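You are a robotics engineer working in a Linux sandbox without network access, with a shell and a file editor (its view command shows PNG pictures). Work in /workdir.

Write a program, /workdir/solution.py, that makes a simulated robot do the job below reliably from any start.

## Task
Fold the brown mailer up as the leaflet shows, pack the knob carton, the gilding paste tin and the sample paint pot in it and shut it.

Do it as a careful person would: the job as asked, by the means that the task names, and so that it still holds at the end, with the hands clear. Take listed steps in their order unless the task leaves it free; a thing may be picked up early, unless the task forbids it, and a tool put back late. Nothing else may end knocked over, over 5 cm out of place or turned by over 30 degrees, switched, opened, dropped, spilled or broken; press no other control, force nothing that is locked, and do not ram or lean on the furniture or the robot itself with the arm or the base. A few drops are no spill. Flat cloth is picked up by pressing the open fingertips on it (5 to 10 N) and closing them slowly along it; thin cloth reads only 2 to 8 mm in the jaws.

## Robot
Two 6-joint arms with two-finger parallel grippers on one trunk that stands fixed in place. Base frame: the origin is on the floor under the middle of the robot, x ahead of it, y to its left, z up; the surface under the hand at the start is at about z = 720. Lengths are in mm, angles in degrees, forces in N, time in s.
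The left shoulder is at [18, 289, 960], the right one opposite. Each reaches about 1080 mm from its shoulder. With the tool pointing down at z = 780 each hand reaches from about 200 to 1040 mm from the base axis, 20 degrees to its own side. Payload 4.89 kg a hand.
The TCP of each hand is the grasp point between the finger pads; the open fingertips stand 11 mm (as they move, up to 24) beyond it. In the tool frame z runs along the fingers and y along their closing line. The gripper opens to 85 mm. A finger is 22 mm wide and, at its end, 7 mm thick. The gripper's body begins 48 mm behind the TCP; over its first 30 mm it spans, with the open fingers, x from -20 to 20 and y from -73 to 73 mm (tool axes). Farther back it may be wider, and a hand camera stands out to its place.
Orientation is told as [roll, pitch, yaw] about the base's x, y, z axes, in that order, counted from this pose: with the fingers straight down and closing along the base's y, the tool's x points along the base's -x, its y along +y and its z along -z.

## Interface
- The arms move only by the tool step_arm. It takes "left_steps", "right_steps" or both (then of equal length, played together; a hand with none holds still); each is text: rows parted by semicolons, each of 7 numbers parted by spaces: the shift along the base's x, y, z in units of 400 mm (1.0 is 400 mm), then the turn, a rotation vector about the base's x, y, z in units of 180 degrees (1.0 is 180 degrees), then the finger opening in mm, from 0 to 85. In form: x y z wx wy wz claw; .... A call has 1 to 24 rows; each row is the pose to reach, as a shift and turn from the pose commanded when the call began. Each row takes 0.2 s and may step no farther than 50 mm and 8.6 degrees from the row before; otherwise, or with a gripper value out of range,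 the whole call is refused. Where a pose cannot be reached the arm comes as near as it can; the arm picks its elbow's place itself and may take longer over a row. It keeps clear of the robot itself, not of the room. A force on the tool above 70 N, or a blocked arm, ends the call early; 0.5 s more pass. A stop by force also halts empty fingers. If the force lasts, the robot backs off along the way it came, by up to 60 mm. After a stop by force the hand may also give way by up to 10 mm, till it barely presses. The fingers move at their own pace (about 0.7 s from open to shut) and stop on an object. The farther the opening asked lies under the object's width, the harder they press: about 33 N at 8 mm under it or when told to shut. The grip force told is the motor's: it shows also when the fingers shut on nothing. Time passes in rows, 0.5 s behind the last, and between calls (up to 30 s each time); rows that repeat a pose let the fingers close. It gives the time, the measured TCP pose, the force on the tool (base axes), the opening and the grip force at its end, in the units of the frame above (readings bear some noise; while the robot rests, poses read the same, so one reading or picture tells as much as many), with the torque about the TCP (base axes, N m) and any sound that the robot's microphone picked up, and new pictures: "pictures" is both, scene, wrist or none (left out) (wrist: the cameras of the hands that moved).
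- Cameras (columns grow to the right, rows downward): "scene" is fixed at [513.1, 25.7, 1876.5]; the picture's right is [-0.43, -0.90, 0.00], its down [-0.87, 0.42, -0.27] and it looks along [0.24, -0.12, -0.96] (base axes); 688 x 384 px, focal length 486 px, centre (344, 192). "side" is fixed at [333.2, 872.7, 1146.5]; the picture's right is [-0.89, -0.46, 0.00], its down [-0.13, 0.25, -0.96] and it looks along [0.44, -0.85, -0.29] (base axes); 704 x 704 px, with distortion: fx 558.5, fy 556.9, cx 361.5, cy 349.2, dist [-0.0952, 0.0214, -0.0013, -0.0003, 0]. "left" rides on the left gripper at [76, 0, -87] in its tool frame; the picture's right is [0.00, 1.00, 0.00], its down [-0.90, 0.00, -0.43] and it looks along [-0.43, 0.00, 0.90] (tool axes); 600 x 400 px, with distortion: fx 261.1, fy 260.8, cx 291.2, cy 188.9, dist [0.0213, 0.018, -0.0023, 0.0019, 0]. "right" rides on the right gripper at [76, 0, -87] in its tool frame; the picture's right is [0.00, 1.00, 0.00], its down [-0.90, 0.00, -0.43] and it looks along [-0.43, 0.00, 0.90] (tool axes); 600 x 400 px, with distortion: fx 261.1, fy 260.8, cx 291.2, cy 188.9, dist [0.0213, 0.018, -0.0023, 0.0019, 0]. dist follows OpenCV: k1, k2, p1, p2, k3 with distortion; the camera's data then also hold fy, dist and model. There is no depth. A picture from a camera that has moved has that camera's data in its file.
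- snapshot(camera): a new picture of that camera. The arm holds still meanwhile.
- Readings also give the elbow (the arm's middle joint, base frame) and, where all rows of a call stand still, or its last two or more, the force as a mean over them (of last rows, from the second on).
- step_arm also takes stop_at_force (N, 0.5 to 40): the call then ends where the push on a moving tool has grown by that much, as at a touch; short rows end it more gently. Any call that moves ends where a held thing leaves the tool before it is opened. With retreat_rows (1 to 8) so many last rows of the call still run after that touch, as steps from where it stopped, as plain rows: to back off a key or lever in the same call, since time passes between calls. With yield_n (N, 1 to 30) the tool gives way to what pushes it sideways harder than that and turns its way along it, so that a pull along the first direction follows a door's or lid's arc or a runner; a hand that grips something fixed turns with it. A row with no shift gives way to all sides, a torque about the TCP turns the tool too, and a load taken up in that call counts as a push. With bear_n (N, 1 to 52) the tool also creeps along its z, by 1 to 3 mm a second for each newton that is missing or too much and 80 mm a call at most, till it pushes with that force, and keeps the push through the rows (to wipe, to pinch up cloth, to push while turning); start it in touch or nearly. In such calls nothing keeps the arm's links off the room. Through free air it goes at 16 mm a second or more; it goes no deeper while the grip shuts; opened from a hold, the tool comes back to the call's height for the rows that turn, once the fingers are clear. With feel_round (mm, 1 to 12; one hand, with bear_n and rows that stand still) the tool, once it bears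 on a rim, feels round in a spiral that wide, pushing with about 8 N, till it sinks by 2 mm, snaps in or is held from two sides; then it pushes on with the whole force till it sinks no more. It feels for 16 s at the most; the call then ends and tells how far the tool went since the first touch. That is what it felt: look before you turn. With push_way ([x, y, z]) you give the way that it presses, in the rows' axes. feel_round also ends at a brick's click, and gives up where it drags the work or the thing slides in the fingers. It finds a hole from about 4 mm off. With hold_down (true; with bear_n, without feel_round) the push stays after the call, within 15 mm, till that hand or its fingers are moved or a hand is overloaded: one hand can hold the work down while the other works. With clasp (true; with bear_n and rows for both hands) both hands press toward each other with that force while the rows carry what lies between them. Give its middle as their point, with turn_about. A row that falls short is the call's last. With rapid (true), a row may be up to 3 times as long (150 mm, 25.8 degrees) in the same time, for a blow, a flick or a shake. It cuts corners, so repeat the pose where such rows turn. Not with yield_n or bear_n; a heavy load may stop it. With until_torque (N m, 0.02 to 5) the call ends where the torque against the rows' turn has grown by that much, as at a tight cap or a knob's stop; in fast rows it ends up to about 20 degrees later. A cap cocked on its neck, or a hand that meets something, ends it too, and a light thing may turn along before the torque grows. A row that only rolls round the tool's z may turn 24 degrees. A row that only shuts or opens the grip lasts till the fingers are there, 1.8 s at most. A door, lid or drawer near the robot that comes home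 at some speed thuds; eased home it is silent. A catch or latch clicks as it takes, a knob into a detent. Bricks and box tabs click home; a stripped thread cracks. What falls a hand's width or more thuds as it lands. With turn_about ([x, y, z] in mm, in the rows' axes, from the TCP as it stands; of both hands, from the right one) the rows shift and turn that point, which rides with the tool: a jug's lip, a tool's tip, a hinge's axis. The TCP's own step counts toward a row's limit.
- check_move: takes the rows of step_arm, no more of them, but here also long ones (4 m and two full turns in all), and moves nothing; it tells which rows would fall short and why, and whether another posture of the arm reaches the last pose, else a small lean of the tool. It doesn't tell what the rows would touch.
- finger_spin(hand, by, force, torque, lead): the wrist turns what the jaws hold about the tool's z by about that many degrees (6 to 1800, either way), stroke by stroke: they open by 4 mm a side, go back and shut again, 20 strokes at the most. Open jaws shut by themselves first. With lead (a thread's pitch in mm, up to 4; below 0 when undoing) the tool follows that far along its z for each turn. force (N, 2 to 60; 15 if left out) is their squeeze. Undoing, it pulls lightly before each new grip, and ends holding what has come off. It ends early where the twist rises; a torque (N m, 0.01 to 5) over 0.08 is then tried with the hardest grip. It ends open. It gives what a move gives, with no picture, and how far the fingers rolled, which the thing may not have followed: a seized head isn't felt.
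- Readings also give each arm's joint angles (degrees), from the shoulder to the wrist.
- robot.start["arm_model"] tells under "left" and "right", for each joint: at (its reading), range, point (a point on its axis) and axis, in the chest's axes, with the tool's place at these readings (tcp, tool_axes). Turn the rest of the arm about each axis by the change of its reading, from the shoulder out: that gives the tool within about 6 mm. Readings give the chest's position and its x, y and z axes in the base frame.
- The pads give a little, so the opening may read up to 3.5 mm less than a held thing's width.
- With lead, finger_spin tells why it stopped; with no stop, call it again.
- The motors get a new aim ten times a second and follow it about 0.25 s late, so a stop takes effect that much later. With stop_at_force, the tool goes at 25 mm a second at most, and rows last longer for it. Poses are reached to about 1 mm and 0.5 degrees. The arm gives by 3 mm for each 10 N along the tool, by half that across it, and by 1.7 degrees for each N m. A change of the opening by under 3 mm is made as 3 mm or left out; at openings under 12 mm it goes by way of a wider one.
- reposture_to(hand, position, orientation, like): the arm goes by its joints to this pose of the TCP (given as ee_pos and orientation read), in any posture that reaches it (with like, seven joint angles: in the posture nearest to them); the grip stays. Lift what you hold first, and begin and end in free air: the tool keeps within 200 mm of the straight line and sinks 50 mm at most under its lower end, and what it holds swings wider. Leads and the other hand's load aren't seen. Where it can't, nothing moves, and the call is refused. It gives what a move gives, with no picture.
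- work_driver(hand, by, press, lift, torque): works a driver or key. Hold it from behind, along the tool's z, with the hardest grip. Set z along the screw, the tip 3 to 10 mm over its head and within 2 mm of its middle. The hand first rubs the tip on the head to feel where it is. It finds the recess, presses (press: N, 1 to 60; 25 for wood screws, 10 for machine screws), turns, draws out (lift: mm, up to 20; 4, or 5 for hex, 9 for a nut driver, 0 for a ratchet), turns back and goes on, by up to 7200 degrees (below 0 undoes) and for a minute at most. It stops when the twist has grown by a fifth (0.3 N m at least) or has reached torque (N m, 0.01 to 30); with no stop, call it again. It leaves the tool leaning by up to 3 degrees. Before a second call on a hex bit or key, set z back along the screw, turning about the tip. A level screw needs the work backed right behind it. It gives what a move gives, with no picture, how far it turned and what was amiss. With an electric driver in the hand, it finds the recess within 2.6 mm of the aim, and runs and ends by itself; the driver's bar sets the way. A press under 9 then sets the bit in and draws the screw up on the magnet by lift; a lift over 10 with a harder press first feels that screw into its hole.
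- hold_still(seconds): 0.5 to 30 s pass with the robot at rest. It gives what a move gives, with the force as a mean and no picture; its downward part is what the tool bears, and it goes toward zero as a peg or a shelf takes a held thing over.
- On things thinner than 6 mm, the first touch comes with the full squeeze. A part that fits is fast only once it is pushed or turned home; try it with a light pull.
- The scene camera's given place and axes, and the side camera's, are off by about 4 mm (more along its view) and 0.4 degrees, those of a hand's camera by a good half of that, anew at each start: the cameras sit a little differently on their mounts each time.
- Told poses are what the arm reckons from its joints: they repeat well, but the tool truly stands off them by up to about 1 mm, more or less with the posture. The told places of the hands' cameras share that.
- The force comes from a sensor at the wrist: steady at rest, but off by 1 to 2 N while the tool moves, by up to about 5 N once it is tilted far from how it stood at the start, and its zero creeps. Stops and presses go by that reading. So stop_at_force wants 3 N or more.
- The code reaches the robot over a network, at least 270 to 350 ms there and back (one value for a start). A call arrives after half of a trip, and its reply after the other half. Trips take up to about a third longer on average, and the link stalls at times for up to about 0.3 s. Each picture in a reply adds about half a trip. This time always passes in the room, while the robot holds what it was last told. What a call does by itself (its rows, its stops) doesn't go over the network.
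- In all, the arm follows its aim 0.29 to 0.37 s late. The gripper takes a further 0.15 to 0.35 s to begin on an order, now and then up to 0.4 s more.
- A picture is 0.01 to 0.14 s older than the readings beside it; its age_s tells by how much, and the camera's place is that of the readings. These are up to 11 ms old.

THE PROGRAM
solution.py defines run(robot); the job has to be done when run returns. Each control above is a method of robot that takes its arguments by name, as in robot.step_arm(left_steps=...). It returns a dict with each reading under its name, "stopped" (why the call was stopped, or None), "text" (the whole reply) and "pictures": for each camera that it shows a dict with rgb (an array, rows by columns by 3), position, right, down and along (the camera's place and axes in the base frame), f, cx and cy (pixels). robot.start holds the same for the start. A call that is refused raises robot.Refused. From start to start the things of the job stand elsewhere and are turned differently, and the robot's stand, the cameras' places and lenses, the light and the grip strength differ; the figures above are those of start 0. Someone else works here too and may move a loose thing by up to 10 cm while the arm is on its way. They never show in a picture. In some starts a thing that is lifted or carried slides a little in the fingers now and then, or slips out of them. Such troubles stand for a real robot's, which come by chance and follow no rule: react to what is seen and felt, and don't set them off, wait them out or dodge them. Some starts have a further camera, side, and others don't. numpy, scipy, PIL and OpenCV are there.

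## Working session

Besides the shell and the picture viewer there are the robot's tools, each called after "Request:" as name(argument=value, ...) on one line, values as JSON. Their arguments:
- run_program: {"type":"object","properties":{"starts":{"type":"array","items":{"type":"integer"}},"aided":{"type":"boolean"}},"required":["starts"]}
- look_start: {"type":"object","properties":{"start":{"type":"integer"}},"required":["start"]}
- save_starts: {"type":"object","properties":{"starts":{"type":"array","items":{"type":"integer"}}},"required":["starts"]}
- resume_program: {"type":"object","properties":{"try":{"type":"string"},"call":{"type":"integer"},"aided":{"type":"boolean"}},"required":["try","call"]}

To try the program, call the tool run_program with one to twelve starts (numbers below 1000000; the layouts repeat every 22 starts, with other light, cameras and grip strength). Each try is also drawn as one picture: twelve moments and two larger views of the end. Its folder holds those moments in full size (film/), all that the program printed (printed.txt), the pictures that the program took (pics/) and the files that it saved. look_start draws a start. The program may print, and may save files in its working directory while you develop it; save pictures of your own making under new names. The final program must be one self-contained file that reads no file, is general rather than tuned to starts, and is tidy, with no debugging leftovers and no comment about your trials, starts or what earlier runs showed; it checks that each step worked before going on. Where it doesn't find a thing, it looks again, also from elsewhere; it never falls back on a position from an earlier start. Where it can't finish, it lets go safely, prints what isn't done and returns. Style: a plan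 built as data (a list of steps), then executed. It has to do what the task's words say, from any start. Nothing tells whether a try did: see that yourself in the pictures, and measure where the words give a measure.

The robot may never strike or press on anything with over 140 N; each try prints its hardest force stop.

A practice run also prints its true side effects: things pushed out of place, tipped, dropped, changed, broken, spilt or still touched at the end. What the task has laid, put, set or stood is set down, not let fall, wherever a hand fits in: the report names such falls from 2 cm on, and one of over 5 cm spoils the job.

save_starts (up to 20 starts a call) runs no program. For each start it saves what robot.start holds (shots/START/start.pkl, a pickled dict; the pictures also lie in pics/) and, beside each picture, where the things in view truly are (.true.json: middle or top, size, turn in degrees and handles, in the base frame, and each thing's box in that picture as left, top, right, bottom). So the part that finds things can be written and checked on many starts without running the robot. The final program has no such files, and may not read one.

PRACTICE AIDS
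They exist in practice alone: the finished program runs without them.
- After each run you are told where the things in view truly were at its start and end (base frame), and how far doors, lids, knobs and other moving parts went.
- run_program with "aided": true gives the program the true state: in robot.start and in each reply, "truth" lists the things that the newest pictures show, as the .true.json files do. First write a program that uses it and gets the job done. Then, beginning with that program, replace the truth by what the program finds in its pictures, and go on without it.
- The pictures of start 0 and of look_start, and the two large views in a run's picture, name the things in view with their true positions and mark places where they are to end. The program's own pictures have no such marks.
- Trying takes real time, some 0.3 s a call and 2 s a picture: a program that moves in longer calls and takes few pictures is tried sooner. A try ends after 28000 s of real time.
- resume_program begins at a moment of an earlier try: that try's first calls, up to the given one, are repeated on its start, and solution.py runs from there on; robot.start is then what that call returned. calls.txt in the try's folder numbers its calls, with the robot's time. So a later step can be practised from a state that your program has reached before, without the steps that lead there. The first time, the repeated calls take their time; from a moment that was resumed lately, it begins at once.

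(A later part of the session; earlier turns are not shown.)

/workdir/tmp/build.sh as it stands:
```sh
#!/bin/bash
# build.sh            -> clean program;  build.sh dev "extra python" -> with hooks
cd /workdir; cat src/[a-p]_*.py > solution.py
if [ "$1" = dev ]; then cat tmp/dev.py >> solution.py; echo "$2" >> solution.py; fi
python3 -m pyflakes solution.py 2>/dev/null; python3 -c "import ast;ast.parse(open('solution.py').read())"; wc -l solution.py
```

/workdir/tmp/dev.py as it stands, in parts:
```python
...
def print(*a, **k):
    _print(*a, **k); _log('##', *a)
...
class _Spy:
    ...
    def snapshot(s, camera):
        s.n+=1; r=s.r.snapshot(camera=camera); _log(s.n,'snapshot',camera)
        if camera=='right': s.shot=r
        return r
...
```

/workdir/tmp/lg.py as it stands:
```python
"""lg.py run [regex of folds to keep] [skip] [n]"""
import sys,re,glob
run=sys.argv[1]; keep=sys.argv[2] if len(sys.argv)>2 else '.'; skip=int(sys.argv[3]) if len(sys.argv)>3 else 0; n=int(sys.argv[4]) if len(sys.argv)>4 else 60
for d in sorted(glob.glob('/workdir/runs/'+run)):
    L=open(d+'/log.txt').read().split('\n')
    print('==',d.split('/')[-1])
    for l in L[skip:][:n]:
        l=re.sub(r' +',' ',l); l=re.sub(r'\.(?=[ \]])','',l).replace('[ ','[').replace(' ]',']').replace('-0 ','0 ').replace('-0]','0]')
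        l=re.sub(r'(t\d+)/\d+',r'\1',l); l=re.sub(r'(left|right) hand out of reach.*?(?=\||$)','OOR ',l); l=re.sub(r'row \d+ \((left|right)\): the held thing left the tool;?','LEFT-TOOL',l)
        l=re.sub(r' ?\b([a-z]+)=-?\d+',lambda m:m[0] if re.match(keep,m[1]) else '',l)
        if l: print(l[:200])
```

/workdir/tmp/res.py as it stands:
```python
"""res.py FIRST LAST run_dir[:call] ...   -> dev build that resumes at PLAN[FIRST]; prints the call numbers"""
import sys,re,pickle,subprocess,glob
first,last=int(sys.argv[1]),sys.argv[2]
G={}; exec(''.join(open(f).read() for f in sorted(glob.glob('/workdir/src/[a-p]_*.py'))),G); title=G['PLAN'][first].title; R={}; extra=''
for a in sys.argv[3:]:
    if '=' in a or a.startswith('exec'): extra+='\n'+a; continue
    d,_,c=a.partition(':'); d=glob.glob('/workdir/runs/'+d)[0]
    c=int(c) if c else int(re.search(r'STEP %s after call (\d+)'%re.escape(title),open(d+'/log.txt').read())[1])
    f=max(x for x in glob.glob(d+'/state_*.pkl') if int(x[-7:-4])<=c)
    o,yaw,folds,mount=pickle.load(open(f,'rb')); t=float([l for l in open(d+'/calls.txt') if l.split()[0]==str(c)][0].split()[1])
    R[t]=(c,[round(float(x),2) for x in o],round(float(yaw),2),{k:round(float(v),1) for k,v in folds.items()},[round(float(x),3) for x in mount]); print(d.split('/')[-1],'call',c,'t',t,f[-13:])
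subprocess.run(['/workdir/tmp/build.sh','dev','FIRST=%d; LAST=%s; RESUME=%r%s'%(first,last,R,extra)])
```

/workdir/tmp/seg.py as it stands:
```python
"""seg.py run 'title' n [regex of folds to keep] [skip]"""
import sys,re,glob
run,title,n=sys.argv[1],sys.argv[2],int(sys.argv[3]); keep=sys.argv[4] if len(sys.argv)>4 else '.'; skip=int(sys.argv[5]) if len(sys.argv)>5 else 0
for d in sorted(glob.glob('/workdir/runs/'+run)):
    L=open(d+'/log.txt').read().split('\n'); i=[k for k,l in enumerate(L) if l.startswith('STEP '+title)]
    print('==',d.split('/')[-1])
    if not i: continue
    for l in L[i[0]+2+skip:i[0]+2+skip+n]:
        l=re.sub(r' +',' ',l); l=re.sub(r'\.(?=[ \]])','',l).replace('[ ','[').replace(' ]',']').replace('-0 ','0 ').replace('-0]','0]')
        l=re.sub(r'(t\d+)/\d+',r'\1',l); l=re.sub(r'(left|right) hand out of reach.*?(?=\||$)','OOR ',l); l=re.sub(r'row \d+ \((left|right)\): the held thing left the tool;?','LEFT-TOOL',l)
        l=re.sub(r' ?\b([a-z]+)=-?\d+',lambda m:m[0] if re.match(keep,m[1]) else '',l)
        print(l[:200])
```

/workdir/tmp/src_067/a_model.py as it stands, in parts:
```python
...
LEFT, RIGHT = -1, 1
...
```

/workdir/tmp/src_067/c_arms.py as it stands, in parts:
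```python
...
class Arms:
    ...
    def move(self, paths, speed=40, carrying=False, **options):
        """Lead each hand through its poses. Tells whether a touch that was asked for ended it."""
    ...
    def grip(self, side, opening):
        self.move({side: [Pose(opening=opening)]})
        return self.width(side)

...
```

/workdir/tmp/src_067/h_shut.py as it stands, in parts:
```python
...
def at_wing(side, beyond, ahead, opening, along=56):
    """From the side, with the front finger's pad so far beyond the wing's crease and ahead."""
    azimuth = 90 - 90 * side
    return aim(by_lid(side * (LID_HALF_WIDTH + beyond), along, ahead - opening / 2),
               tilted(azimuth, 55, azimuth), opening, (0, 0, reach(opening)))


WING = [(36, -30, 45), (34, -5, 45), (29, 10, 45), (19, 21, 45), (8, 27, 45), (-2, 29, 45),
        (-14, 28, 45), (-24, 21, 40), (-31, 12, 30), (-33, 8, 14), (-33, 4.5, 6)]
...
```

```bash
cd /workdir && python3 tmp/seg.py '067_start122' "start the back wall" 62 '^(l|fw|bw)$' | cut -c1-170; ls runs/067_start122/pics | tr '\n' ' '; ls runs/067_start121 runs/067_start121/film; cat tmp/x1.py | head -20
```

```text
== 067_start122
49 t113 l [-64 97.2 36.6] F[1 3 2] w0.0/22 | [0.3 -0.4] -0.4 fw=70
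50 t115 l [-64.3 97.1 28.6] F[2 3 4] w0.0/22 row 5 (left): F changed by as much as was as | [0.6 0.3] 0.0 fw=70
51 t117 l [-64.4 97.1 27.7] F[4 2 27] w0.0/22 | [0.6 0.3] 0.0 fw=70
52 t120 r [39.6 -56.9 39.5] F[1 0 1] w85.3/0 | [0.6 0.1] -0.2 fw=70
53 t122 r [39.9 -56.8 39.9] F[0 1 1] w2.9/22 | [0.6 0.1] -0.2 fw=89
54 t126 r [40 36.9 134.2] F[1 2 1] w0.0/22 LEFT-TOOL | [1.1 0.9] 0.3 fw=70 bw=6
55 t128 r [40.2 -14.8 109] F[0 1 1] w0.0/21 | [1.1 0.9] 0.3 fw=70 bw=6
56 t131 l [-121.2 148 167.7] F[2 3 2] w0.0/21 | [1.1 0.9] 0.3 fw=70 bw=6
57 t135 l [-235.2 0.1 167.5] F[1 2 3] w0.0/22 r [39.6 -55.6 39.4] F[1 1 0] w0.0/22 | [1.4 -2.5] -0.1 fw=64 bw=7
58 t136 r [40.5 -56.6 39.7] F[1 0 0] w60.5/0 | [3.1 -26.5] -3.6 fw=60 bw=8
59 t138 r [39.9 -56 109.7] F[1 0 0] w60.5/0 | [3.1 -25.9] -3.6 fw=60 bw=8
60 t143 l [-260.1 -39.6 169.9] F[1 0 0] w0.0/22 r [259.7 -40.2 169.5] F[1 0 0] w0.0/21 | [3.1 -25.8] -3.7 
61 t145 r [-0.3 -20.3 249.8] F[1 0 0] w0.0/20 | [3.1 -25.9] -3.6 fw=60 bw=8
62 snapshot right
63 t147 r [70.2 -50.3 289.2] F[0 1 0] w0.0/20 | [3.2 -25.7] -3.7 fw=60
64 snapshot right
65 t150 r [-70.6 -50.8 289.7] F[1 0 1] w0.0/21 | [3.1 -25.9] -3.6 fw=60 bw=8
66 snapshot right
67 t153 r [260.9 -39 170] F[0 0 0] w0.0/20 | [3.1 -25.8] -3.7 
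 LOOK look c67 [540.1 -3.8] -89.7 share 0.67 fw=71
 TRUE err [-4.7 25.6] 3.63 fw=60 bw=8
## check failed: the mailer cannot be made out
## start the back wall's crease
68 t157 l [-64.2 97.4 35.5] F[1 3 2] w0.0/22 | [2.9 -26.2] -3.9 bw=8
69 t159 l [-64 97.9 29] F[1 3 3] w0.0/22 row 5 (left): F changed by as much as was as | [2.9 -26.2] -3.9 bw=8
70 t161 l [-64.2 97.9 27.9] F[1 3 26] w0.0/22 | [2.9 -26.2] -3.9 bw=8
71 t164 r [39.3 -57.3 40.1] F[1 1 1] w85.0/0 | [3.1 -26.5] -3.6 fw=50
72 t166 r [39.5 -57.5 39.5] F[1 0 1] w0.0/22 | [3.1 -25.9] -3.6 fw=55 bw=5
## setback: the front wall is not between the fingers
73 t168 l [-64.2 97.9 27.8] F[1 3 26] w0.0/22 | [3.1 -25.9] -3.6 fw=55 bw=5
74 t169 r [39.5 -57.5 39.5] F[1 0 0] w0.0/22 | [3.1 -25.9] -3.6 fw=55 bw=5
75 t171 l [-90.4 122.5 98.2] F[2 3 2] w0.0/22 | [3.1 -26.1] -3.4 fw=55 bw=5
76 t173 r [39.8 -57.7 109.1] F[0 1 0] w0.0/21 | [3.1 -25.9] -3.6 fw=55 bw=5
77 t178 l [-260 -40.3 170.3] F[0 0 0] w0.0/22 r [259.7 -39.8 169.9] F[0 0 0] w0.0/22 | [3.1 -25.8] -3.7 
78 t180 r [-0.8 -20.2 249.4] F[1 0 0] w0.0/22 | [3.1 -25.9] -3.6 fw=55 bw=5
79 snapshot right
80 t183 r [260.2 -40.3 170.6] F[0 0 0] w0.0/22 | [0.6 -0.2] -0.1 fw=55
 LOOK look c80 [514.6 -6.5] -93.3 share 0.71 fw=60
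 TRUE err [-0.5 0.4] 0.04 fw=55 bw=5
## check failed: not folded far enough: back wall
## start the back wall's crease
81 t188 l [-63.9 97.3 35.1] F[1 3 3] w0.0/22 | [0.6 -0.5] -0.1 fw=55 bw=5
82 t189 l [-64.2 97.4 28.7] F[1 3 4] w0.0/22 row 5 (left): F changed by as much as was as | [0.6 -0.5] -0.1 fw=55 bw=5
83 t191 l [-64.3 97.3 27.9] F[3 2 24] w0.0/21 | [0.6 -0.5] -0.1 fw=55 bw=5
84 t195 r [40.3 -56.9 40.1] F[0 0 1] w85.3/0 | [0.5 -0.4] -0.0 fw=55 bw=5
85 t197 r [40.2 -57.1 40.6] F[-1 -1 1] w2.9/22 | [0.6 -0.6] -0.3 fw=86 bw=4
86 t202 r [39.5 -14 110.1] F[-3 7 -5] w3.2/22 | [-0.1 14.6] -0.4 fw=69 bw=44
87 t204 l [-121.7 148.1 168.5] F[1 3 2] w0.0/22 | [0.7 14.4] 0.3 fw=72 bw=39
88 t208 l [-235.2 -0.2 168.9] F[1 2 3] w0.0/22 r [40.4 -56.4 40] F[1 0 1] w2.9/22 | [0.5 0] -0.0 fw=87 bw=26
89 t210 r [40.4 -56.5 40.1] F[1 1 0] w60.5/0 | [0.5 0] -0.0 fw=70 bw=26
90 t212 r [40.4 -56.7 110.1] F[0 1 -1] w60.5/0 | [0.5 0] -0.0 fw=70 bw=26
91 t216 l [-259.4 -39.9 170.5] F[1 0 0] w0.0/22 r [259.4 -40.1 169.9] F[0 1 0] w0.0/20 | [0.5 0.1] -0.1 
92 t219 r [-1 -20.6 249.8] F[1 1 0] w0.0/19 | [0.5 0] -0.0 fw=70 bw=26
93 snapshot right
94 t222 r [260.6 -40 170.2] F[0 0 0] w0.0/19 | [0.9 -0.2] -0.3 
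 LOOK look c94 [514.9 -6.1] -93.1 share 0.83 fw=70 bw=25
 TRUE err [-0.9 0.3] 0.19 fw=70 bw=26
STEP fold the back wall up after call 94
## fold the back wall up
95 t224 l [-146.5 0 35.8] F[1 2 3] w0.0/22 | [0.9 -0.2] -0.1 fw=70 bw=26
96 t226 l [-146.6 -0.1 24.3] F[1 2 4] w0.0/21 row 6 (left): F changed by as much as was as | [0.9 -0.2] -0.1 fw=70 bw=26
97 t228 l [-146.6 -0.3 23.5] F[2 2 23] w0.0/22 | [0.9 -0.2] -0.1 fw=70 bw=26
000_left.json 000_left.png 000_right.json 000_right.png 000_scene.json 000_scene.png 000_side.json 000_side.png 004_right.json 004_right.png 019_right.json 019_right.png 031_right.json 031_right.png 032_scene.json 032_scene.png 034_right.json 034_right.png 037_right.json 037_right.png 039_right.json 039_right.png 063_right.json 063_right.png 083_right.json 083_right.png 085_right.json 085_right.png 087_right.json 087_right.png 103_right.json 103_right.png 120_right.json 120_right.png 133_right.json 133_right.png 149_right.json 149_right.png 165_right.json 165_right.png 185_right.json 185_right.png 205_right.json 205_right.png 234_right.json 234_right.png 260_right.json 260_right.png 263_right.json 263_right.png 266_right.json 266_right.png 279_right.json 279_right.png 282_right.json 282_right.png 284_right.json 284_right.png 297_right.json 297_right.png 300_right.json 300_right.png 302_right.json 302_right.png 315_right.json 315_right.png 332_right.json 332_right.png 337_right.json 337_right.png 359_right.json 359_right.png 364_right.json 364_right.png 381_right.json 381_right.png runs/067_start121:
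calls.txt
film
film.png
log.txt
pics
printed.txt
solution.py
state_003.pkl
state_010.pkl
state_020.pkl
state_031.pkl
state_038.pkl
state_044.pkl
state_062.pkl
state_076.pkl
state_087.pkl
state_101.pkl
state_115.pkl
state_132.pkl
state_150.pkl
state_178.pkl
state_203.pkl
state_220.pkl
state_237.pkl
state_254.pkl
state_270.pkl
state_274.pkl
state_295.pkl
state_299.pkl
state_315.pkl

runs/067_start121/film:
00_0s.png
01_39s.png
02_62s.png
03_96s.png
04_144s.png
05_212s.png
06_269s.png
07_376s.png
08_524s.png
09_682s.png
10_758s.png
11_847s.png
def AFTER(job):
    arms, side = job.arms, LEFT
    def astride(u, z, opening, lean):
        return aim((side * u, 5, z), pitched(15) @ tilted(0, side * lean, -90), opening, (0, -side * opening / 2, reach(opening)))
    hold_ears(arms, RIGHT)
    arms.travel({side: [shifted(astride(*RAISE[0]), 80 * UP), astride(*RAISE[0])]})
    rows=[(180, 30, 48, 48), (157,33,48,48),(135, 36, 48, 48), (112, 44, 48, 48),(96, 47, 48, 46),(96, 47, 48, 38), (96, 47, 48, 30),(96, 47, 48, 22), (96, 46, 48, 15)]
    for row in rows:
        arms.move({side: [astride(*row)]}, 12); arms.robot.snapshot(camera='side')
```

```bash
cd /workdir && grep -A12 "^## pack the sample paint pot" runs/067_start118/log.txt | tail -13 | cut -c1-150; ls runs/067_start118/pics | tr '\n' ' '; grep -h TOP runs/067_start1*/log.txt | grep "r 260" | cut -c1-130 | awk '{print $2,$3,$(NF-15),$(NF-14),$0}' | cut -c1-10 >/dev/null; grep TOP runs/067_start1*/log.txt | grep "r 260" | sed 's/runs.067_start//; s/.log.txt: *TOP//; s/floor 9.0 r 260//' | cut -c1-100
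```

```text
## pack the sample paint pot
243 t625/777 r [460.  189.7 359.9] F[ 1.  1. -0.] w0.0/0  | [-33.  22.] 9.2 fw=91 bw=90 lfe=90 lbe=90 low=90 lwt=85 liw=94 rwt=93 LF:89 LB:90
244 snapshot right
   TOP ['sample paint pot'] floor 9.0 r 260 0.56 [ 972. -270.  729.] az 0 err [ 83. 215.] true z 745 yaw -90
245 t628/779 r [249.9  79.8 360.3] F[1. 1. 1.] w0.0/0  | [-33.  22.] 9.2 fw=91 bw=90 lfe=90 lbe=90 low=90 lwt=85 liw=94 LF:89 LB:90
246 snapshot right
   TOP ['sample paint pot'] floor 9.0 r 260 0.76 [592.  -4. 729.] az 0 err [-297.  481.] true z 745 yaw -90
247 t631/782 r [480.1  19.7 330.5] F[1. 1. 0.] w0.0/0  | [-33.  22.] 9.2 fw=91 bw=90 lfe=90 lbe=90 low=90 lwt=85 liw=94 rwt=93 LF:89 LB:90
248 snapshot right
   TOP ['sample paint pot'] floor 9.0 r 260 0.40 [ 678. -524.  729.] az 0 err [-211.  -39.] true z 745 yaw -90
249 t635/786 r [330.6 299.5 330.8] F[ 2. -0.  1.] w0.0/0  | [-33.  22.] 9.2 fw=91 bw=90 lfe=90 lbe=90 low=90 lwt=85 liw=94 rwt=93 LF:89 LB:90
250 snapshot right
   TOP ['sample paint pot'] floor 9.0 r 260 1.15 [ 888. -484.  729.] az 0 err [-1.  1.] true z 745 yaw -90
000_left.json 000_left.png 000_right.json 000_right.png 000_scene.json 000_scene.png 000_side.json 000_side.png 004_right.json 004_right.png 013_right.json 013_right.png 026_right.json 026_right.png 027_scene.json 027_scene.png 039_right.json 039_right.png 041_right.json 041_right.png 044_right.json 044_right.png 046_right.json 046_right.png 070_right.json 070_right.png 089_right.json 089_right.png 102_right.json 102_right.png 119_right.json 119_right.png 136_right.json 136_right.png 156_right.json 156_right.png 176_right.json 176_right.png 208_right.json 208_right.png 236_right.json 236_right.png 239_right.json 239_right.png 241_right.json 241_right.png 254_right.json 254_right.png 257_right.json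 257_right.png 260_right.json 260_right.png 273_right.json 273_right.png 276_right.json 276_right.png 278_right.json 278_right.png 287_right.json 287_right.png 291_right.json 291_right.png 293_right.json 293_right.png 295_right.json 295_right.png 297_right.json 297_right.png 299_right.json 299_right.png 312_right.json 312_right.png 329_right.json 329_right.png 334_right.json 334_right.png 356_right.json 356_right.png 360_right.json 360_right.png 376_right.json 376_right.png 113 ['knob carton']  0.69 [ 686. -464.  729.] az 156 err [-187.   28.] true z 743 yaw 67
113 ['gilding paste tin']  1.23 [ 796. -460.  729.] az 0 err [2. 0.] true z 739 yaw 67
113 ['sample paint pot']  1.19 [ 716. -426.  729.] az 0 err [0. 1.] true z 745 yaw 67
113 ['knob carton']  1.05 [ 872. -490.  729.] az 156 err [-1.  2.] true z 743 yaw 67
113 ['gilding paste tin']  1.19 [ 796. -460.  729.] az 0 err [2. 0.] true z 739 yaw 67
113 ['sample paint pot']  1.15 [ 716. -426.  729.] az 0 err [0. 1.] true z 745 yaw 67
113 ['gilding paste tin']  1.24 [ 796. -460.  729.] az 0 err [2. 0.] true z 739 yaw 67
113 ['sample paint pot']  1.19 [ 716. -428.  729.] az 0 err [ 0. -1.] true z 745 yaw 67
113 ['sample paint pot']  1.19 [ 716. -426.  729.] az 0 err [0. 1.] true z 745 yaw 67
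115 ['knob carton']  1.11 [ 680. -466.  729.] az 172 err [ 0. -1.] true z 743 yaw -98
115 ['gilding paste tin']  1.21 [ 766. -478.  729.] az 0 err [ 2. -1.] true z 739 yaw -98
115 ['sample paint pot']  0.82 [ 764. -478.  729.] az 0 err [-84.  11.] true z 745 yaw -98
115 ['gilding paste tin']  1.21 [ 766. -478.  729.] az 0 err [ 2. -1.] true z 739 yaw -98
115 ['sample paint pot']  0.85 [ 846. -490.  729.] az 0 err [-2. -1.] true z 745 yaw -98
115 ['sample paint pot']  0.75 [ 844. -490.  729.] az 0 err [-4. -1.] true z 745 yaw -98
115 ['sample paint pot']  1.11 [ 846. -488.  729.] az 0 err [-2.  1.] true z 745 yaw -98
116 ['knob carton']  1.11 [ 800. -430.  729.] az 0 err [0. 1.] true z 743 yaw 89
116 ['gilding paste tin']  1.03 [ 716. -428.  729.] az 0 err [1. 1.] true z 739 yaw 89
116 ['sample paint pot']  1.21 [ 630. -426.  729.] az 0 err [0. 2.] true z 745 yaw 89
116 ['gilding paste tin']  1.04 [ 716. -428.  729.] az 0 err [1. 1.] true z 739 yaw 89
116 ['sample paint pot']  1.20 [ 630. -426.  729.] az 0 err [0. 2.] true z 745 yaw 89
116 ['sample paint pot']  1.21 [ 630. -426.  729.] az 0 err [0. 2.] true z 745 yaw 89
117 ['knob carton']  1.14 [ 756. -556.  729.] az 108 err [1. 0.] true z 743 yaw 19
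117 ['gilding paste tin']  1.20 [ 730. -478.  729.] az 0 err [ 2. -2.] true z 739 yaw 19
117 ['sample paint pot']  1.16 [ 700. -396.  729.] az 0 err [0. 0.] true z 745 yaw 19
117 ['gilding paste tin']  1.20 [ 730. -478.  729.] az 0 err [ 2. -2.] true z 739 yaw 19
117 ['sample paint pot']  1.16 [ 700. -396.  729.] az 0 err [0. 0.] true z 745 yaw 19
117 ['sample paint pot']  1.17 [ 700. -396.  729.] az 0 err [0. 0.] true z 745 yaw 19
118 ['knob carton']  1.10 [ 720. -484.  729.] az 0 err [1. 1.] true z 743 yaw -90
118 ['gilding paste tin']  1.23 [ 806. -486.  729.] az 0 err [ 2. -1.] true z 739 yaw -90
118 ['sample paint pot']  0.83 [ 802. -486.  729.] az 0 err [-87.  -1.] true z 745 yaw -90
118 ['gilding paste tin']  1.23 [ 806. -486.  729.] az 0 err [ 2. -1.] true z 739 yaw -90
118 ['sample paint pot']  0.84 [ 802. -486.  729.] az 0 err [-87.  -1.] true z 745 yaw -90
118 ['sample paint pot']  0.56 [ 972. -270.  729.] az 0 err [ 83. 215.] true z 745 yaw -90
118 ['sample paint pot']  0.86 [584. -52. 729.] az 0 err [-305.  433.] true z 745 yaw -90
118 ['sample paint pot']  0.56 [ 972. -270.  729.] az 0 err [ 83. 215.] true z 745 yaw -90
118 ['sample paint pot']  0.76 [592.  -4. 729.] az 0 err [-297.  481.] true z 745 yaw -90
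118 ['sample paint pot']  0.40 [ 678. -524.  729.] az 0 err [-211.  -39.] true z 745 yaw -90
118 ['sample paint pot']  1.15 [ 888. -484.  729.] az 0 err [-1.  1.] true z 745 yaw -90
120 ['knob carton']  1.14 [ 672. -382.  729.] az 152 err [0. 0.] true z 743 yaw -117
120 ['gilding paste tin']  1.20 [ 748. -420.  729.] az 0 err [0. 1.] true z 739 yaw -117
120 ['sample paint pot']  1.16 [ 822. -460.  729.] az 0 err [-2. -1.] true z 745 yaw -117
120 ['gilding paste tin']  1.20 [ 748. -420.  729.] az 0 err [0. 1.] true z 739 yaw -117
120 ['sample paint pot']  1.16 [ 822. -460.  729.] az 0 err [-2. -1.] true z 745 yaw -117
120 ['sample paint pot']  1.16 [ 822. -460.  729.] az 0 err [-2. -1.] true z 745 yaw -117
121 ['knob carton']  1.13 [ 648. -440.  729.] az 172 err [1. 1.] true z 743 yaw -100
121 ['gilding paste tin']  1.20 [ 732. -456.  729.] az 0 err [ 1. -1.] true z 739 yaw -100
121 ['sample paint pot']  1.17 [ 814. -470.  729.] az 0 err [-1. -1.] true z 745 yaw -100
121 ['gilding paste tin']  1.21 [ 732. -456.  729.] az 0 err [ 1. -1.] true z 739 yaw -100
121 ['sample paint pot']  1.17 [ 814. -470.  729.] az 0 err [-1. -1.] true z 745 yaw -100
121 ['sample paint pot']  1.17 [ 814. -470.  729.] az 0 err [-1. -1.] true z 745 yaw -100
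122 ['knob carton']  1.08 [ 792. -444.  729.] az 8 err [1. 2.] true z 743 yaw 95
122 ['gilding paste tin']  1.18 [ 708. -454.  729.] az 0 err [ 2. -1.] true z 739 yaw 95
122 ['sample paint pot']  1.18 [ 622. -460.  729.] az 0 err [1. 1.] true z 745 yaw 95
122 ['gilding paste tin']  1.17 [ 708. -454.  729.] az 0 err [ 2. -1.] true z 739 yaw 95
122 ['sample paint pot']  1.18 [ 622. -460.  729.] az 0 err [1. 1.] true z 745 yaw 95
122 ['sample paint pot']  1.17 [ 622. -460.  729.] az 0 err [1. 1.] true z 745 yaw 95
```

```bash
cd /workdir && for d in runs/067_*; do echo ${d#runs/067_} $(grep LOOK $d/log.txt | sed 's/.*share \([0-9.]*\).*/\1/' | tr '\n' ' '); done; grep TOP runs/067_start1*/log.txt | grep -E "r (80|10) " | awk '{for(i=1;i<=NF;i++) if($i=="r") printf "%s:%s ", $(i+1), $(i+2)} END{print ""}'; grep -c "held thing left" runs/06[37]*/log.txt | tr '\n' ' '; grep -B40 "held thing left" runs/067*/log.txt | grep -E "STEP|held thing" | cut -c1-60 | grep -B1 "log.txt:" | head -40; python3 - <<'E'
import cv2,numpy as np
a=[cv2.imread('runs/067_start122/pics/%s_right.png'%n) for n in ('083','120')]
b=[cv2.imread('runs/067_start121/film/09_682s.png')]
print(b[0].shape)
cv2.imwrite('tmp/v.png',np.hstack(a))
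E
```

```text
start113 0.95 0.95 0.95 0.94 0.89 0.87 0.89 0.92 0.91 0.90 0.87 0.94 0.97 0.99 0.97 0.99 0.97 0.98 0.96
start115 0.93 0.93 0.93 0.93 0.87 0.85 0.87 0.91 0.90 0.88 0.89 0.95 0.96 0.97 0.95 1.00 0.97 0.93 0.96
start116 0.93 0.93 0.94 0.94 0.86 0.85 0.89 0.90 0.91 0.90 0.90 0.90 0.97 0.97 0.99 0.98 0.97 0.97 0.96
start117 0.93 0.93 0.94 0.94 0.91 0.89 0.90 0.92 0.90 0.91 0.90 0.94 0.97 0.92 0.94 0.97 0.98 0.97 0.95
start118 0.96 0.96 0.93 0.95 0.94 0.86 0.87 0.88 0.92 0.91 0.89 0.89 0.94 0.96 0.99 0.99 0.98 0.99 0.90 0.91 0.99 0.87 0.92
start120 0.96 0.96 0.95 0.94 0.94 0.94 0.91 0.90 0.91 0.92 0.90 0.91 0.90 0.90 0.87 0.93 0.92 0.95 0.96 0.98 0.98
start121 0.96 0.95 0.96 0.95 0.94 0.94 0.88 0.89 0.91 0.91 0.91 0.89 0.91 0.90 0.90 0.90 0.90 0.96 0.94 0.90 0.97 0.96 0.91
start122 0.93 0.94 0.93 0.94 0.84 0.67 0.71 0.83 0.87 0.88 0.90 0.89 0.89 0.95 0.97 0.96 0.95 0.96 0.89 0.82 0.97 0.90 0.96
10:1.16 80:1.18 10:1.20 80:1.16 10:1.20 80:1.27 10:1.14 80:1.17 10:1.18 80:1.11 10:1.19 80:1.23 10:1.14 80:1.19 10:1.15 80:1.15 10:1.18 80:1.26 10:1.14 80:1.19 10:1.19 80:1.17 10:1.18 80:1.28 10:1.15 80:1.17 10:1.20 80:1.13 80:0.71 10:1.19 80:1.27 10:1.16 80:1.21 10:1.18 80:1.17 10:1.19 80:1.26 10:1.16 80:1.22 10:1.17 80:1.18 10:1.20 80:1.28 10:1.13 80:1.17 10:1.19 80:1.12 10:1.18 80:1.22 
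runs/063_start112/log.txt:2 runs/063_start113/log.txt:1 runs/063_start114/log.txt:1 runs/063_start115/log.txt:3 runs/063_start116/log.txt:3 runs/063_start117/log.txt:6 runs/063_start118/log.txt:1 runs/063_start119/log.txt:3 runs/067_start113/log.txt:1 runs/067_start115/log.txt:3 runs/067_start116/log.txt:2 runs/067_start117/log.txt:2 runs/067_start118/log.txt:2 runs/067_start120/log.txt:1 runs/067_start121/log.txt:3 runs/067_start122/log.txt:3 runs/067_start113/log.txt-STEP roll the left wall in after c
runs/067_start113/log.txt:143 t389/503 l [-79.3  -5.9  48.2]
--
runs/067_start115/log.txt-STEP roll the left wall in after c
runs/067_start115/log.txt:141 t396/533 l [-79.9  -5.7  49.9]
runs/067_start115/log.txt:142 t400/539 l [-85.9  -5.2  36.1]
runs/067_start115/log.txt-STEP shut the lid after call 261
runs/067_start115/log.txt:270 t747/1005 r [ -4.5 -42.6 121.4
runs/067_start116/log.txt-STEP roll the left wall in after c
runs/067_start116/log.txt:153 t412/545 r [88.4  0.4 74.9] F[
--
runs/067_start116/log.txt-STEP fold the lid's wings and tuck
runs/067_start116/log.txt:239 t630/800 l [-68.6  56.5 129.3]
--
runs/067_start117/log.txt-STEP roll the left wall in after c
runs/067_start117/log.txt:142 t379/506 l [-79.8  -5.7  48.9]
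runs/067_start117/log.txt:143 t383/511 l [-86.   -5.7  35.5]
runs/067_start118/log.txt-STEP roll the left wall in after c
runs/067_start118/log.txt:163 t432/555 r [88.3 -0.6 74.3] F[
runs/067_start118/log.txt-STEP roll the right wall in after 
runs/067_start118/log.txt:179 t479/620 r [79.  -5.3 49. ] F[
--
runs/067_start120/log.txt-STEP roll the left wall in after c
runs/067_start120/log.txt:161 t435/547 l [-86.   -5.9  36. ]
runs/067_start121/log.txt-STEP roll the left wall in after c
runs/067_start121/log.txt:172 t455/589 r [88.2 -0.8 74.5] F[
runs/067_start121/log.txt-STEP roll the right wall in after 
runs/067_start121/log.txt:188 t504/655 r [79.5 -5.4 48.8] F[
runs/067_start121/log.txt-STEP shut the lid after call 299
runs/067_start121/log.txt:308 t830/1065 r [ -4.6 -42.9 121.1
--
runs/067_start122/log.txt-STEP start the back wall's crease 
runs/067_start122/log.txt:54 t126/446 r [ 40.   36.9 134.2] 
runs/067_start122/log.txt-STEP roll the left wall in after c
runs/067_start122/log.txt:188 t479/884 r [88.4 -0.1 72.8] F[
runs/067_start122/log.txt-STEP shut the lid after call 315
runs/067_start122/log.txt:323 t842/1340 r [ -5.7 -42.6  81.1
(400, 640, 3)
```

View /workdir/tmp/v.png

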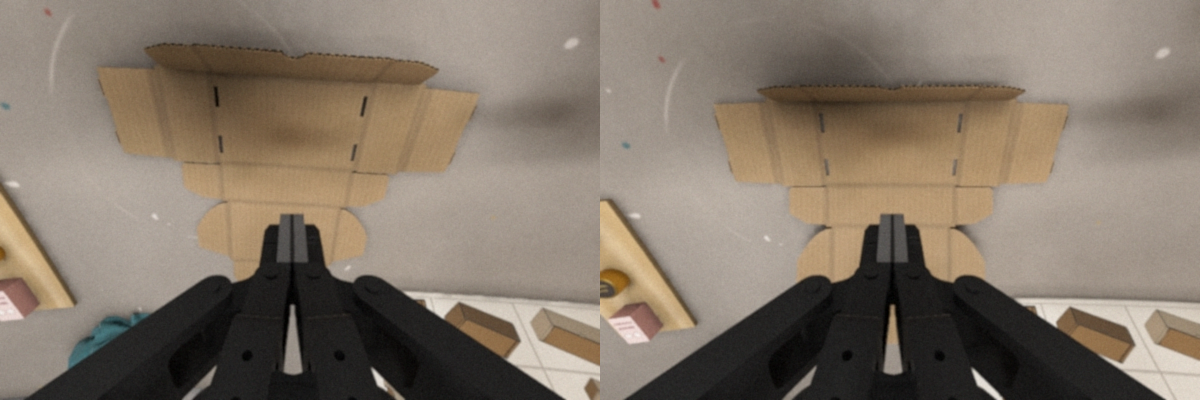

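View /workdir/runs/067_start121/film/09_682s.png

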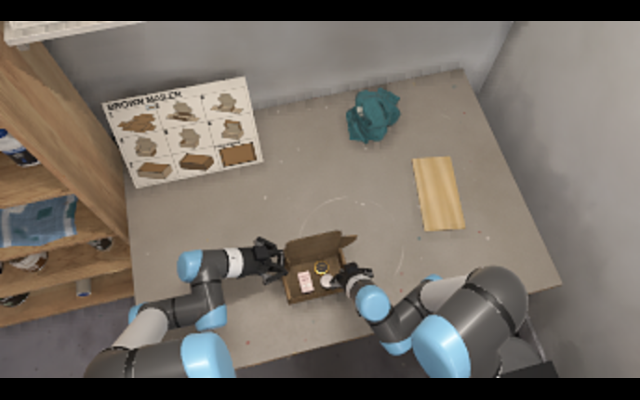

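```bash
cd /workdir && ls runs/067_start121/pics | grep side; cat > tmp/x1.py <<'E'
def AFTER(job):
    arms, side = job.arms, LEFT
    arms.aims[LEFT]=arms.aims[LEFT]._replace(opening=45)
    for k,row in enumerate(WING):
        arms.move({side: [at_wing(side, *row)]}, 10)
        if k>=3: arms.robot.snapshot(camera='left')
        if k in (4,6,8,10):
            try: arms.robot.snapshot(camera='side')
            except Exception as e: pass
    arms.grip(side,0)
E
python3 tmp/res.py 13 13 067_start121:258 "exec('''$(cat tmp/x1.py)''')"
```

```text
000_side.json
000_side.png
1419 solution.py
067_start121 call 258 t 673.0 state_254.pkl
```

Request:
resume_program(try="067_start121", call=258, aided=true)

```text
start 121: the program ran to its end; ended at 708 s after 24 calls; force stops 0; side effects: order box lid is still touched; order box right side is still touched; order box right inner is still touched; order box left dust is still touched; picture: runs/068_start121/film.png
truly, at the start (base frame, mm): brown mailer middle [791.0, -100.0, 721.0], turned 37.0 degrees; knob carton middle [647.0, -441.0, 743.0], turned -100.0 degrees; brown mailer inside top [788.0, -97.0, 723.0], turned 37.0 degrees; gilding paste tin middle [731.0, -455.0, 739.0], turned -100.0 degrees; sample paint pot middle [815.0, -469.0, 745.0], turned -100.0 degrees; brown mailer tuck flap middle [642.0, 101.0, 721.0], turned to -0.0 degrees (shut 90.0, open 0.0); brown mailer lid middle [690.0, 36.0, 721.0], turned to -0.0 degrees (shut 90.0, open 0.0); brown mailer left lid wing middle [606.0, -24.0, 721.0], turned to 0.0 degrees (shut 90.0, open 0.0); brown mailer right lid wing middle [772.0, 99.0, 721.0], turned to 0.0 degrees (shut 90.0, open 0.0); brown mailer back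 wall middle [740.0, -31.0, 721.0], turned to -0.0 degrees (shut 90.0, open 0.0); brown mailer left back ear middle [648.0, -101.0, 721.0], turned to 0.0 degrees (shut 90.0, open 0.0); brown mailer right back ear middle [833.0, 36.0, 721.0], turned to 0.0 degrees (shut 90.0, open 0.0); order board middle [731.0, -455.0, 724.0], turned -100.0 degrees; brown mailer left outer wall middle [692.0, -173.0, 721.0], turned to -0.0 degrees (shut 90.0, open 0.0); brown mailer left wall top middle [666.0, -192.0, 721.0], turned to 0.0 degrees (shut 90.0, open 0.0); brown mailer right outer wall middle [889.0, -27.0, 721.0], turned to -0.0 degrees (shut 90.0, open 0.0)
truly, at the end (base frame, mm): brown mailer middle [548.0, 2.0, 727.0], turned -88.0 degrees; knob carton middle [537.0, 32.0, 745.0], turned -88.0 degrees; brown mailer inside top [552.0, 2.0, 729.0], turned -88.0 degrees; gilding paste tin middle [572.0, -25.0, 738.0], turned -88.0 degrees; sample paint pot middle [525.0, -30.0, 743.0], turned -102.0 degrees; brown mailer left lid wing middle [581.0, 75.0, 846.0], turned to 97.1 degrees (shut 90.0, open 0.0); brown mailer right outer wall middle [551.0, -93.0, 751.0], turned to 90.4 degrees (shut 90.0, open 0.0); brown mailer right inner wall middle [551.0, -86.0, 751.0], turned to 86.7 degrees (shut 90.0, open 0.0); brown mailer right front ear middle [519.0, -91.0, 749.0], turned to 89.9 degrees (shut 90.0, open 0.0); brown mailer right wall top middle [551.0, -91.0, 779.0], turned to 93.8 degrees (shut 90.0, open 0.0); brown mailer right back ear middle [582.0, -89.0, 749.0], turned to 89.9 degrees (shut 90.0, open 0.0); brown mailer left wall top middle [545.0, 88.0, 791.0], turned to 88.7 degrees (shut 90.0, open 0.0); brown mailer lid middle [604.0, -4.0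, 840.0], turned to -1.4 degrees (shut 90.0, open 0.0); brown mailer front wall middle [492.0, -2.0, 756.0], turned to 90.4 degrees (shut 90.0, open 0.0); brown mailer left inner wall middle [545.0, 86.0, 762.0], turned to 90.6 degrees (shut 90.0, open 0.0); brown mailer left outer wall middle [545.0, 93.0, 762.0], turned to 89.5 degrees (shut 90.0, open 0.0)
truly, parts that move: brown mailer tuck flap turns from 90 (shut) to 0 (open) degrees: -0 at the start, -0 to -0 on the way, -0 at the end; brown mailer lid turns from 90 (shut) to 0 (open) degrees: -0 at the start, -6 to 6.2 on the way, -1.4 at the end; brown mailer left lid wing turns from 90 (shut) to 0 (open) degrees: 0 at the start, -2.9 to 97.1 on the way, 97.1 at the end; brown mailer right lid wing turns from 90 (shut) to 0 (open) degrees: 0 at the start, -0.5 to 6.5 on the way, -0.5 at the end; brown mailer back wall turns from 90 (shut) to 0 (open) degrees: -0 at the start, -0 to 92.4 on the way, 91.3 at the end; brown mailer left back ear turns from 90 (shut) to 0 (open) degrees: 0 at the start, -1.4 to 161 on the way, 89.5 at the end; brown mailer right back ear turns from 90 (shut) to 0 (open) degrees: 0 at the start, -0.3 to 160.5 on the way, 89.9 at the end; brown mailer left outer wall turns from 90 (shut) to 0 (open) degrees: -0 at the start, -0.1 to 91.1 on the way, 89.5 at the end
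The mailer is folded, packed and shut.
sim 708 real 903 calls 282
```

```bash
cd /workdir && python3 tmp/lg.py 068_start121 '^(l|lw|rw|t)$' 0 30 | grep -v snapshot | cut -c1-170; ls runs/068_start121/pics; python3 - <<'E'
import cv2,numpy as np,glob
L=sorted(glob.glob('runs/068_start121/pics/*_left.png'))[-8:]; S=sorted(glob.glob('runs/068_start121/pics/*_side.png'))[-4:]
print(L,S)
a=[cv2.imread(f)[40:340,100:500] for f in L[::2]]
b=[cv2.resize(cv2.imread(f)[250:460,240:520],(400,300),interpolation=cv2.INTER_CUBIC) for f in S]
cv2.imwrite('tmp/v.png',np.vstack([np.hstack(a),np.hstack(b)]))
E
```

```text
== 068_start121
## The mailer is folded, packed and shut.
259 t674 l [-135.2 110.5 127.9] F[0 0 1] w44.9/0 | [-0.6 2.2] 0.4 RF:89 RB:91 LB:89
260 t676 l [-133.3 86 128.1] F[-1 1 1] w44.4/0 | [-0.6 2.2] 0.4 lw=5 RF:89 RB:91 LB:89
261 t677 l [-128.8 70.8 128.3] F[-3 2 0] w44.4/0 | [-0.6 1.9] 0.5 lw=15 RF:89 RB:91 LB:89
262 t679 l [-119.7 60.4 128.3] F[-3 2 1] w45.1/0 | [-0.4 1.5] 0.8 lw=28 RF:89 RB:91 LB:88
264 t681 l [-108.9 53.9 128.3] F[-6 2 2] w46.4/0 | [-0.5 1.4] 0.9 lw=50 RF:89 RB:91 LB:87
267 t684 l [-98.5 51.4 127.7] F[-5 1 1] w48.0/0 | [-0.4 2.1] 0.7 l=6 lw=64 RF:89 RB:90 LB:85
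269 t686 l [-87 52.6 127.5] F[-6 0 0] w49.6/1 | [0.2 2.9] -0.1 lw=77 RF:90 RB:89 LB:85
272 t689 l [-77.2 56.6 127.6] F[-7 0 -1] w46.4/1 | [-0.4 4.8] -1.0 l=-3 lw=90 RF:90 RB:90 LB:82
274 t692 l [-71.9 61.1 128.6] F[-7 -1 0] w36.0/4 | [-0.2 6.7] -2.2 l=-6 lw=95 RF:90 RB:90 LB:82
277 t694 l [-70.4 57.3 129] F[-7 0 0] w35.2/9 | [-0.4 6.8] -1.8 l=-2 lw=97 RF:89 RB:90 LB:80
279 t701 l [-70.3 57.3 129] F[-7 0 1] w35.2/10 | [-0.3 7.3] -2.0 lw=97 RF:89 RB:90 LB:81
282 t708 l [-70.3 57.3 129] F[-7 0 0] w35.2/10 | [-0.4 6.8] -1.8 lw=97 RF:89 RB:90 LB:80
310_left.json
310_left.png
312_left.json
312_left.png
313_side.json
313_side.png
316_left.json
316_left.png
318_left.json
318_left.png
319_side.json
319_side.png
321_left.json
321_left.png
323_left.json
323_left.png
324_side.json
324_side.png
326_left.json
326_left.png
328_left.json
328_left.png
329_side.json
329_side.png
['runs/068_start121/pics/310_left.png', 'runs/068_start121/pics/312_left.png', 'runs/068_start121/pics/316_left.png', 'runs/068_start121/pics/318_left.png', 'runs/068_start121/pics/321_left.png', 'runs/068_start121/pics/323_left.png', 'runs/068_start121/pics/326_left.png', 'runs/068_start121/pics/328_left.png'] ['runs/068_start121/pics/313_side.png', 'runs/068_start121/pics/319_side.png', 'runs/068_start121/pics/324_side.png', 'runs/068_start121/pics/329_side.png']
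```

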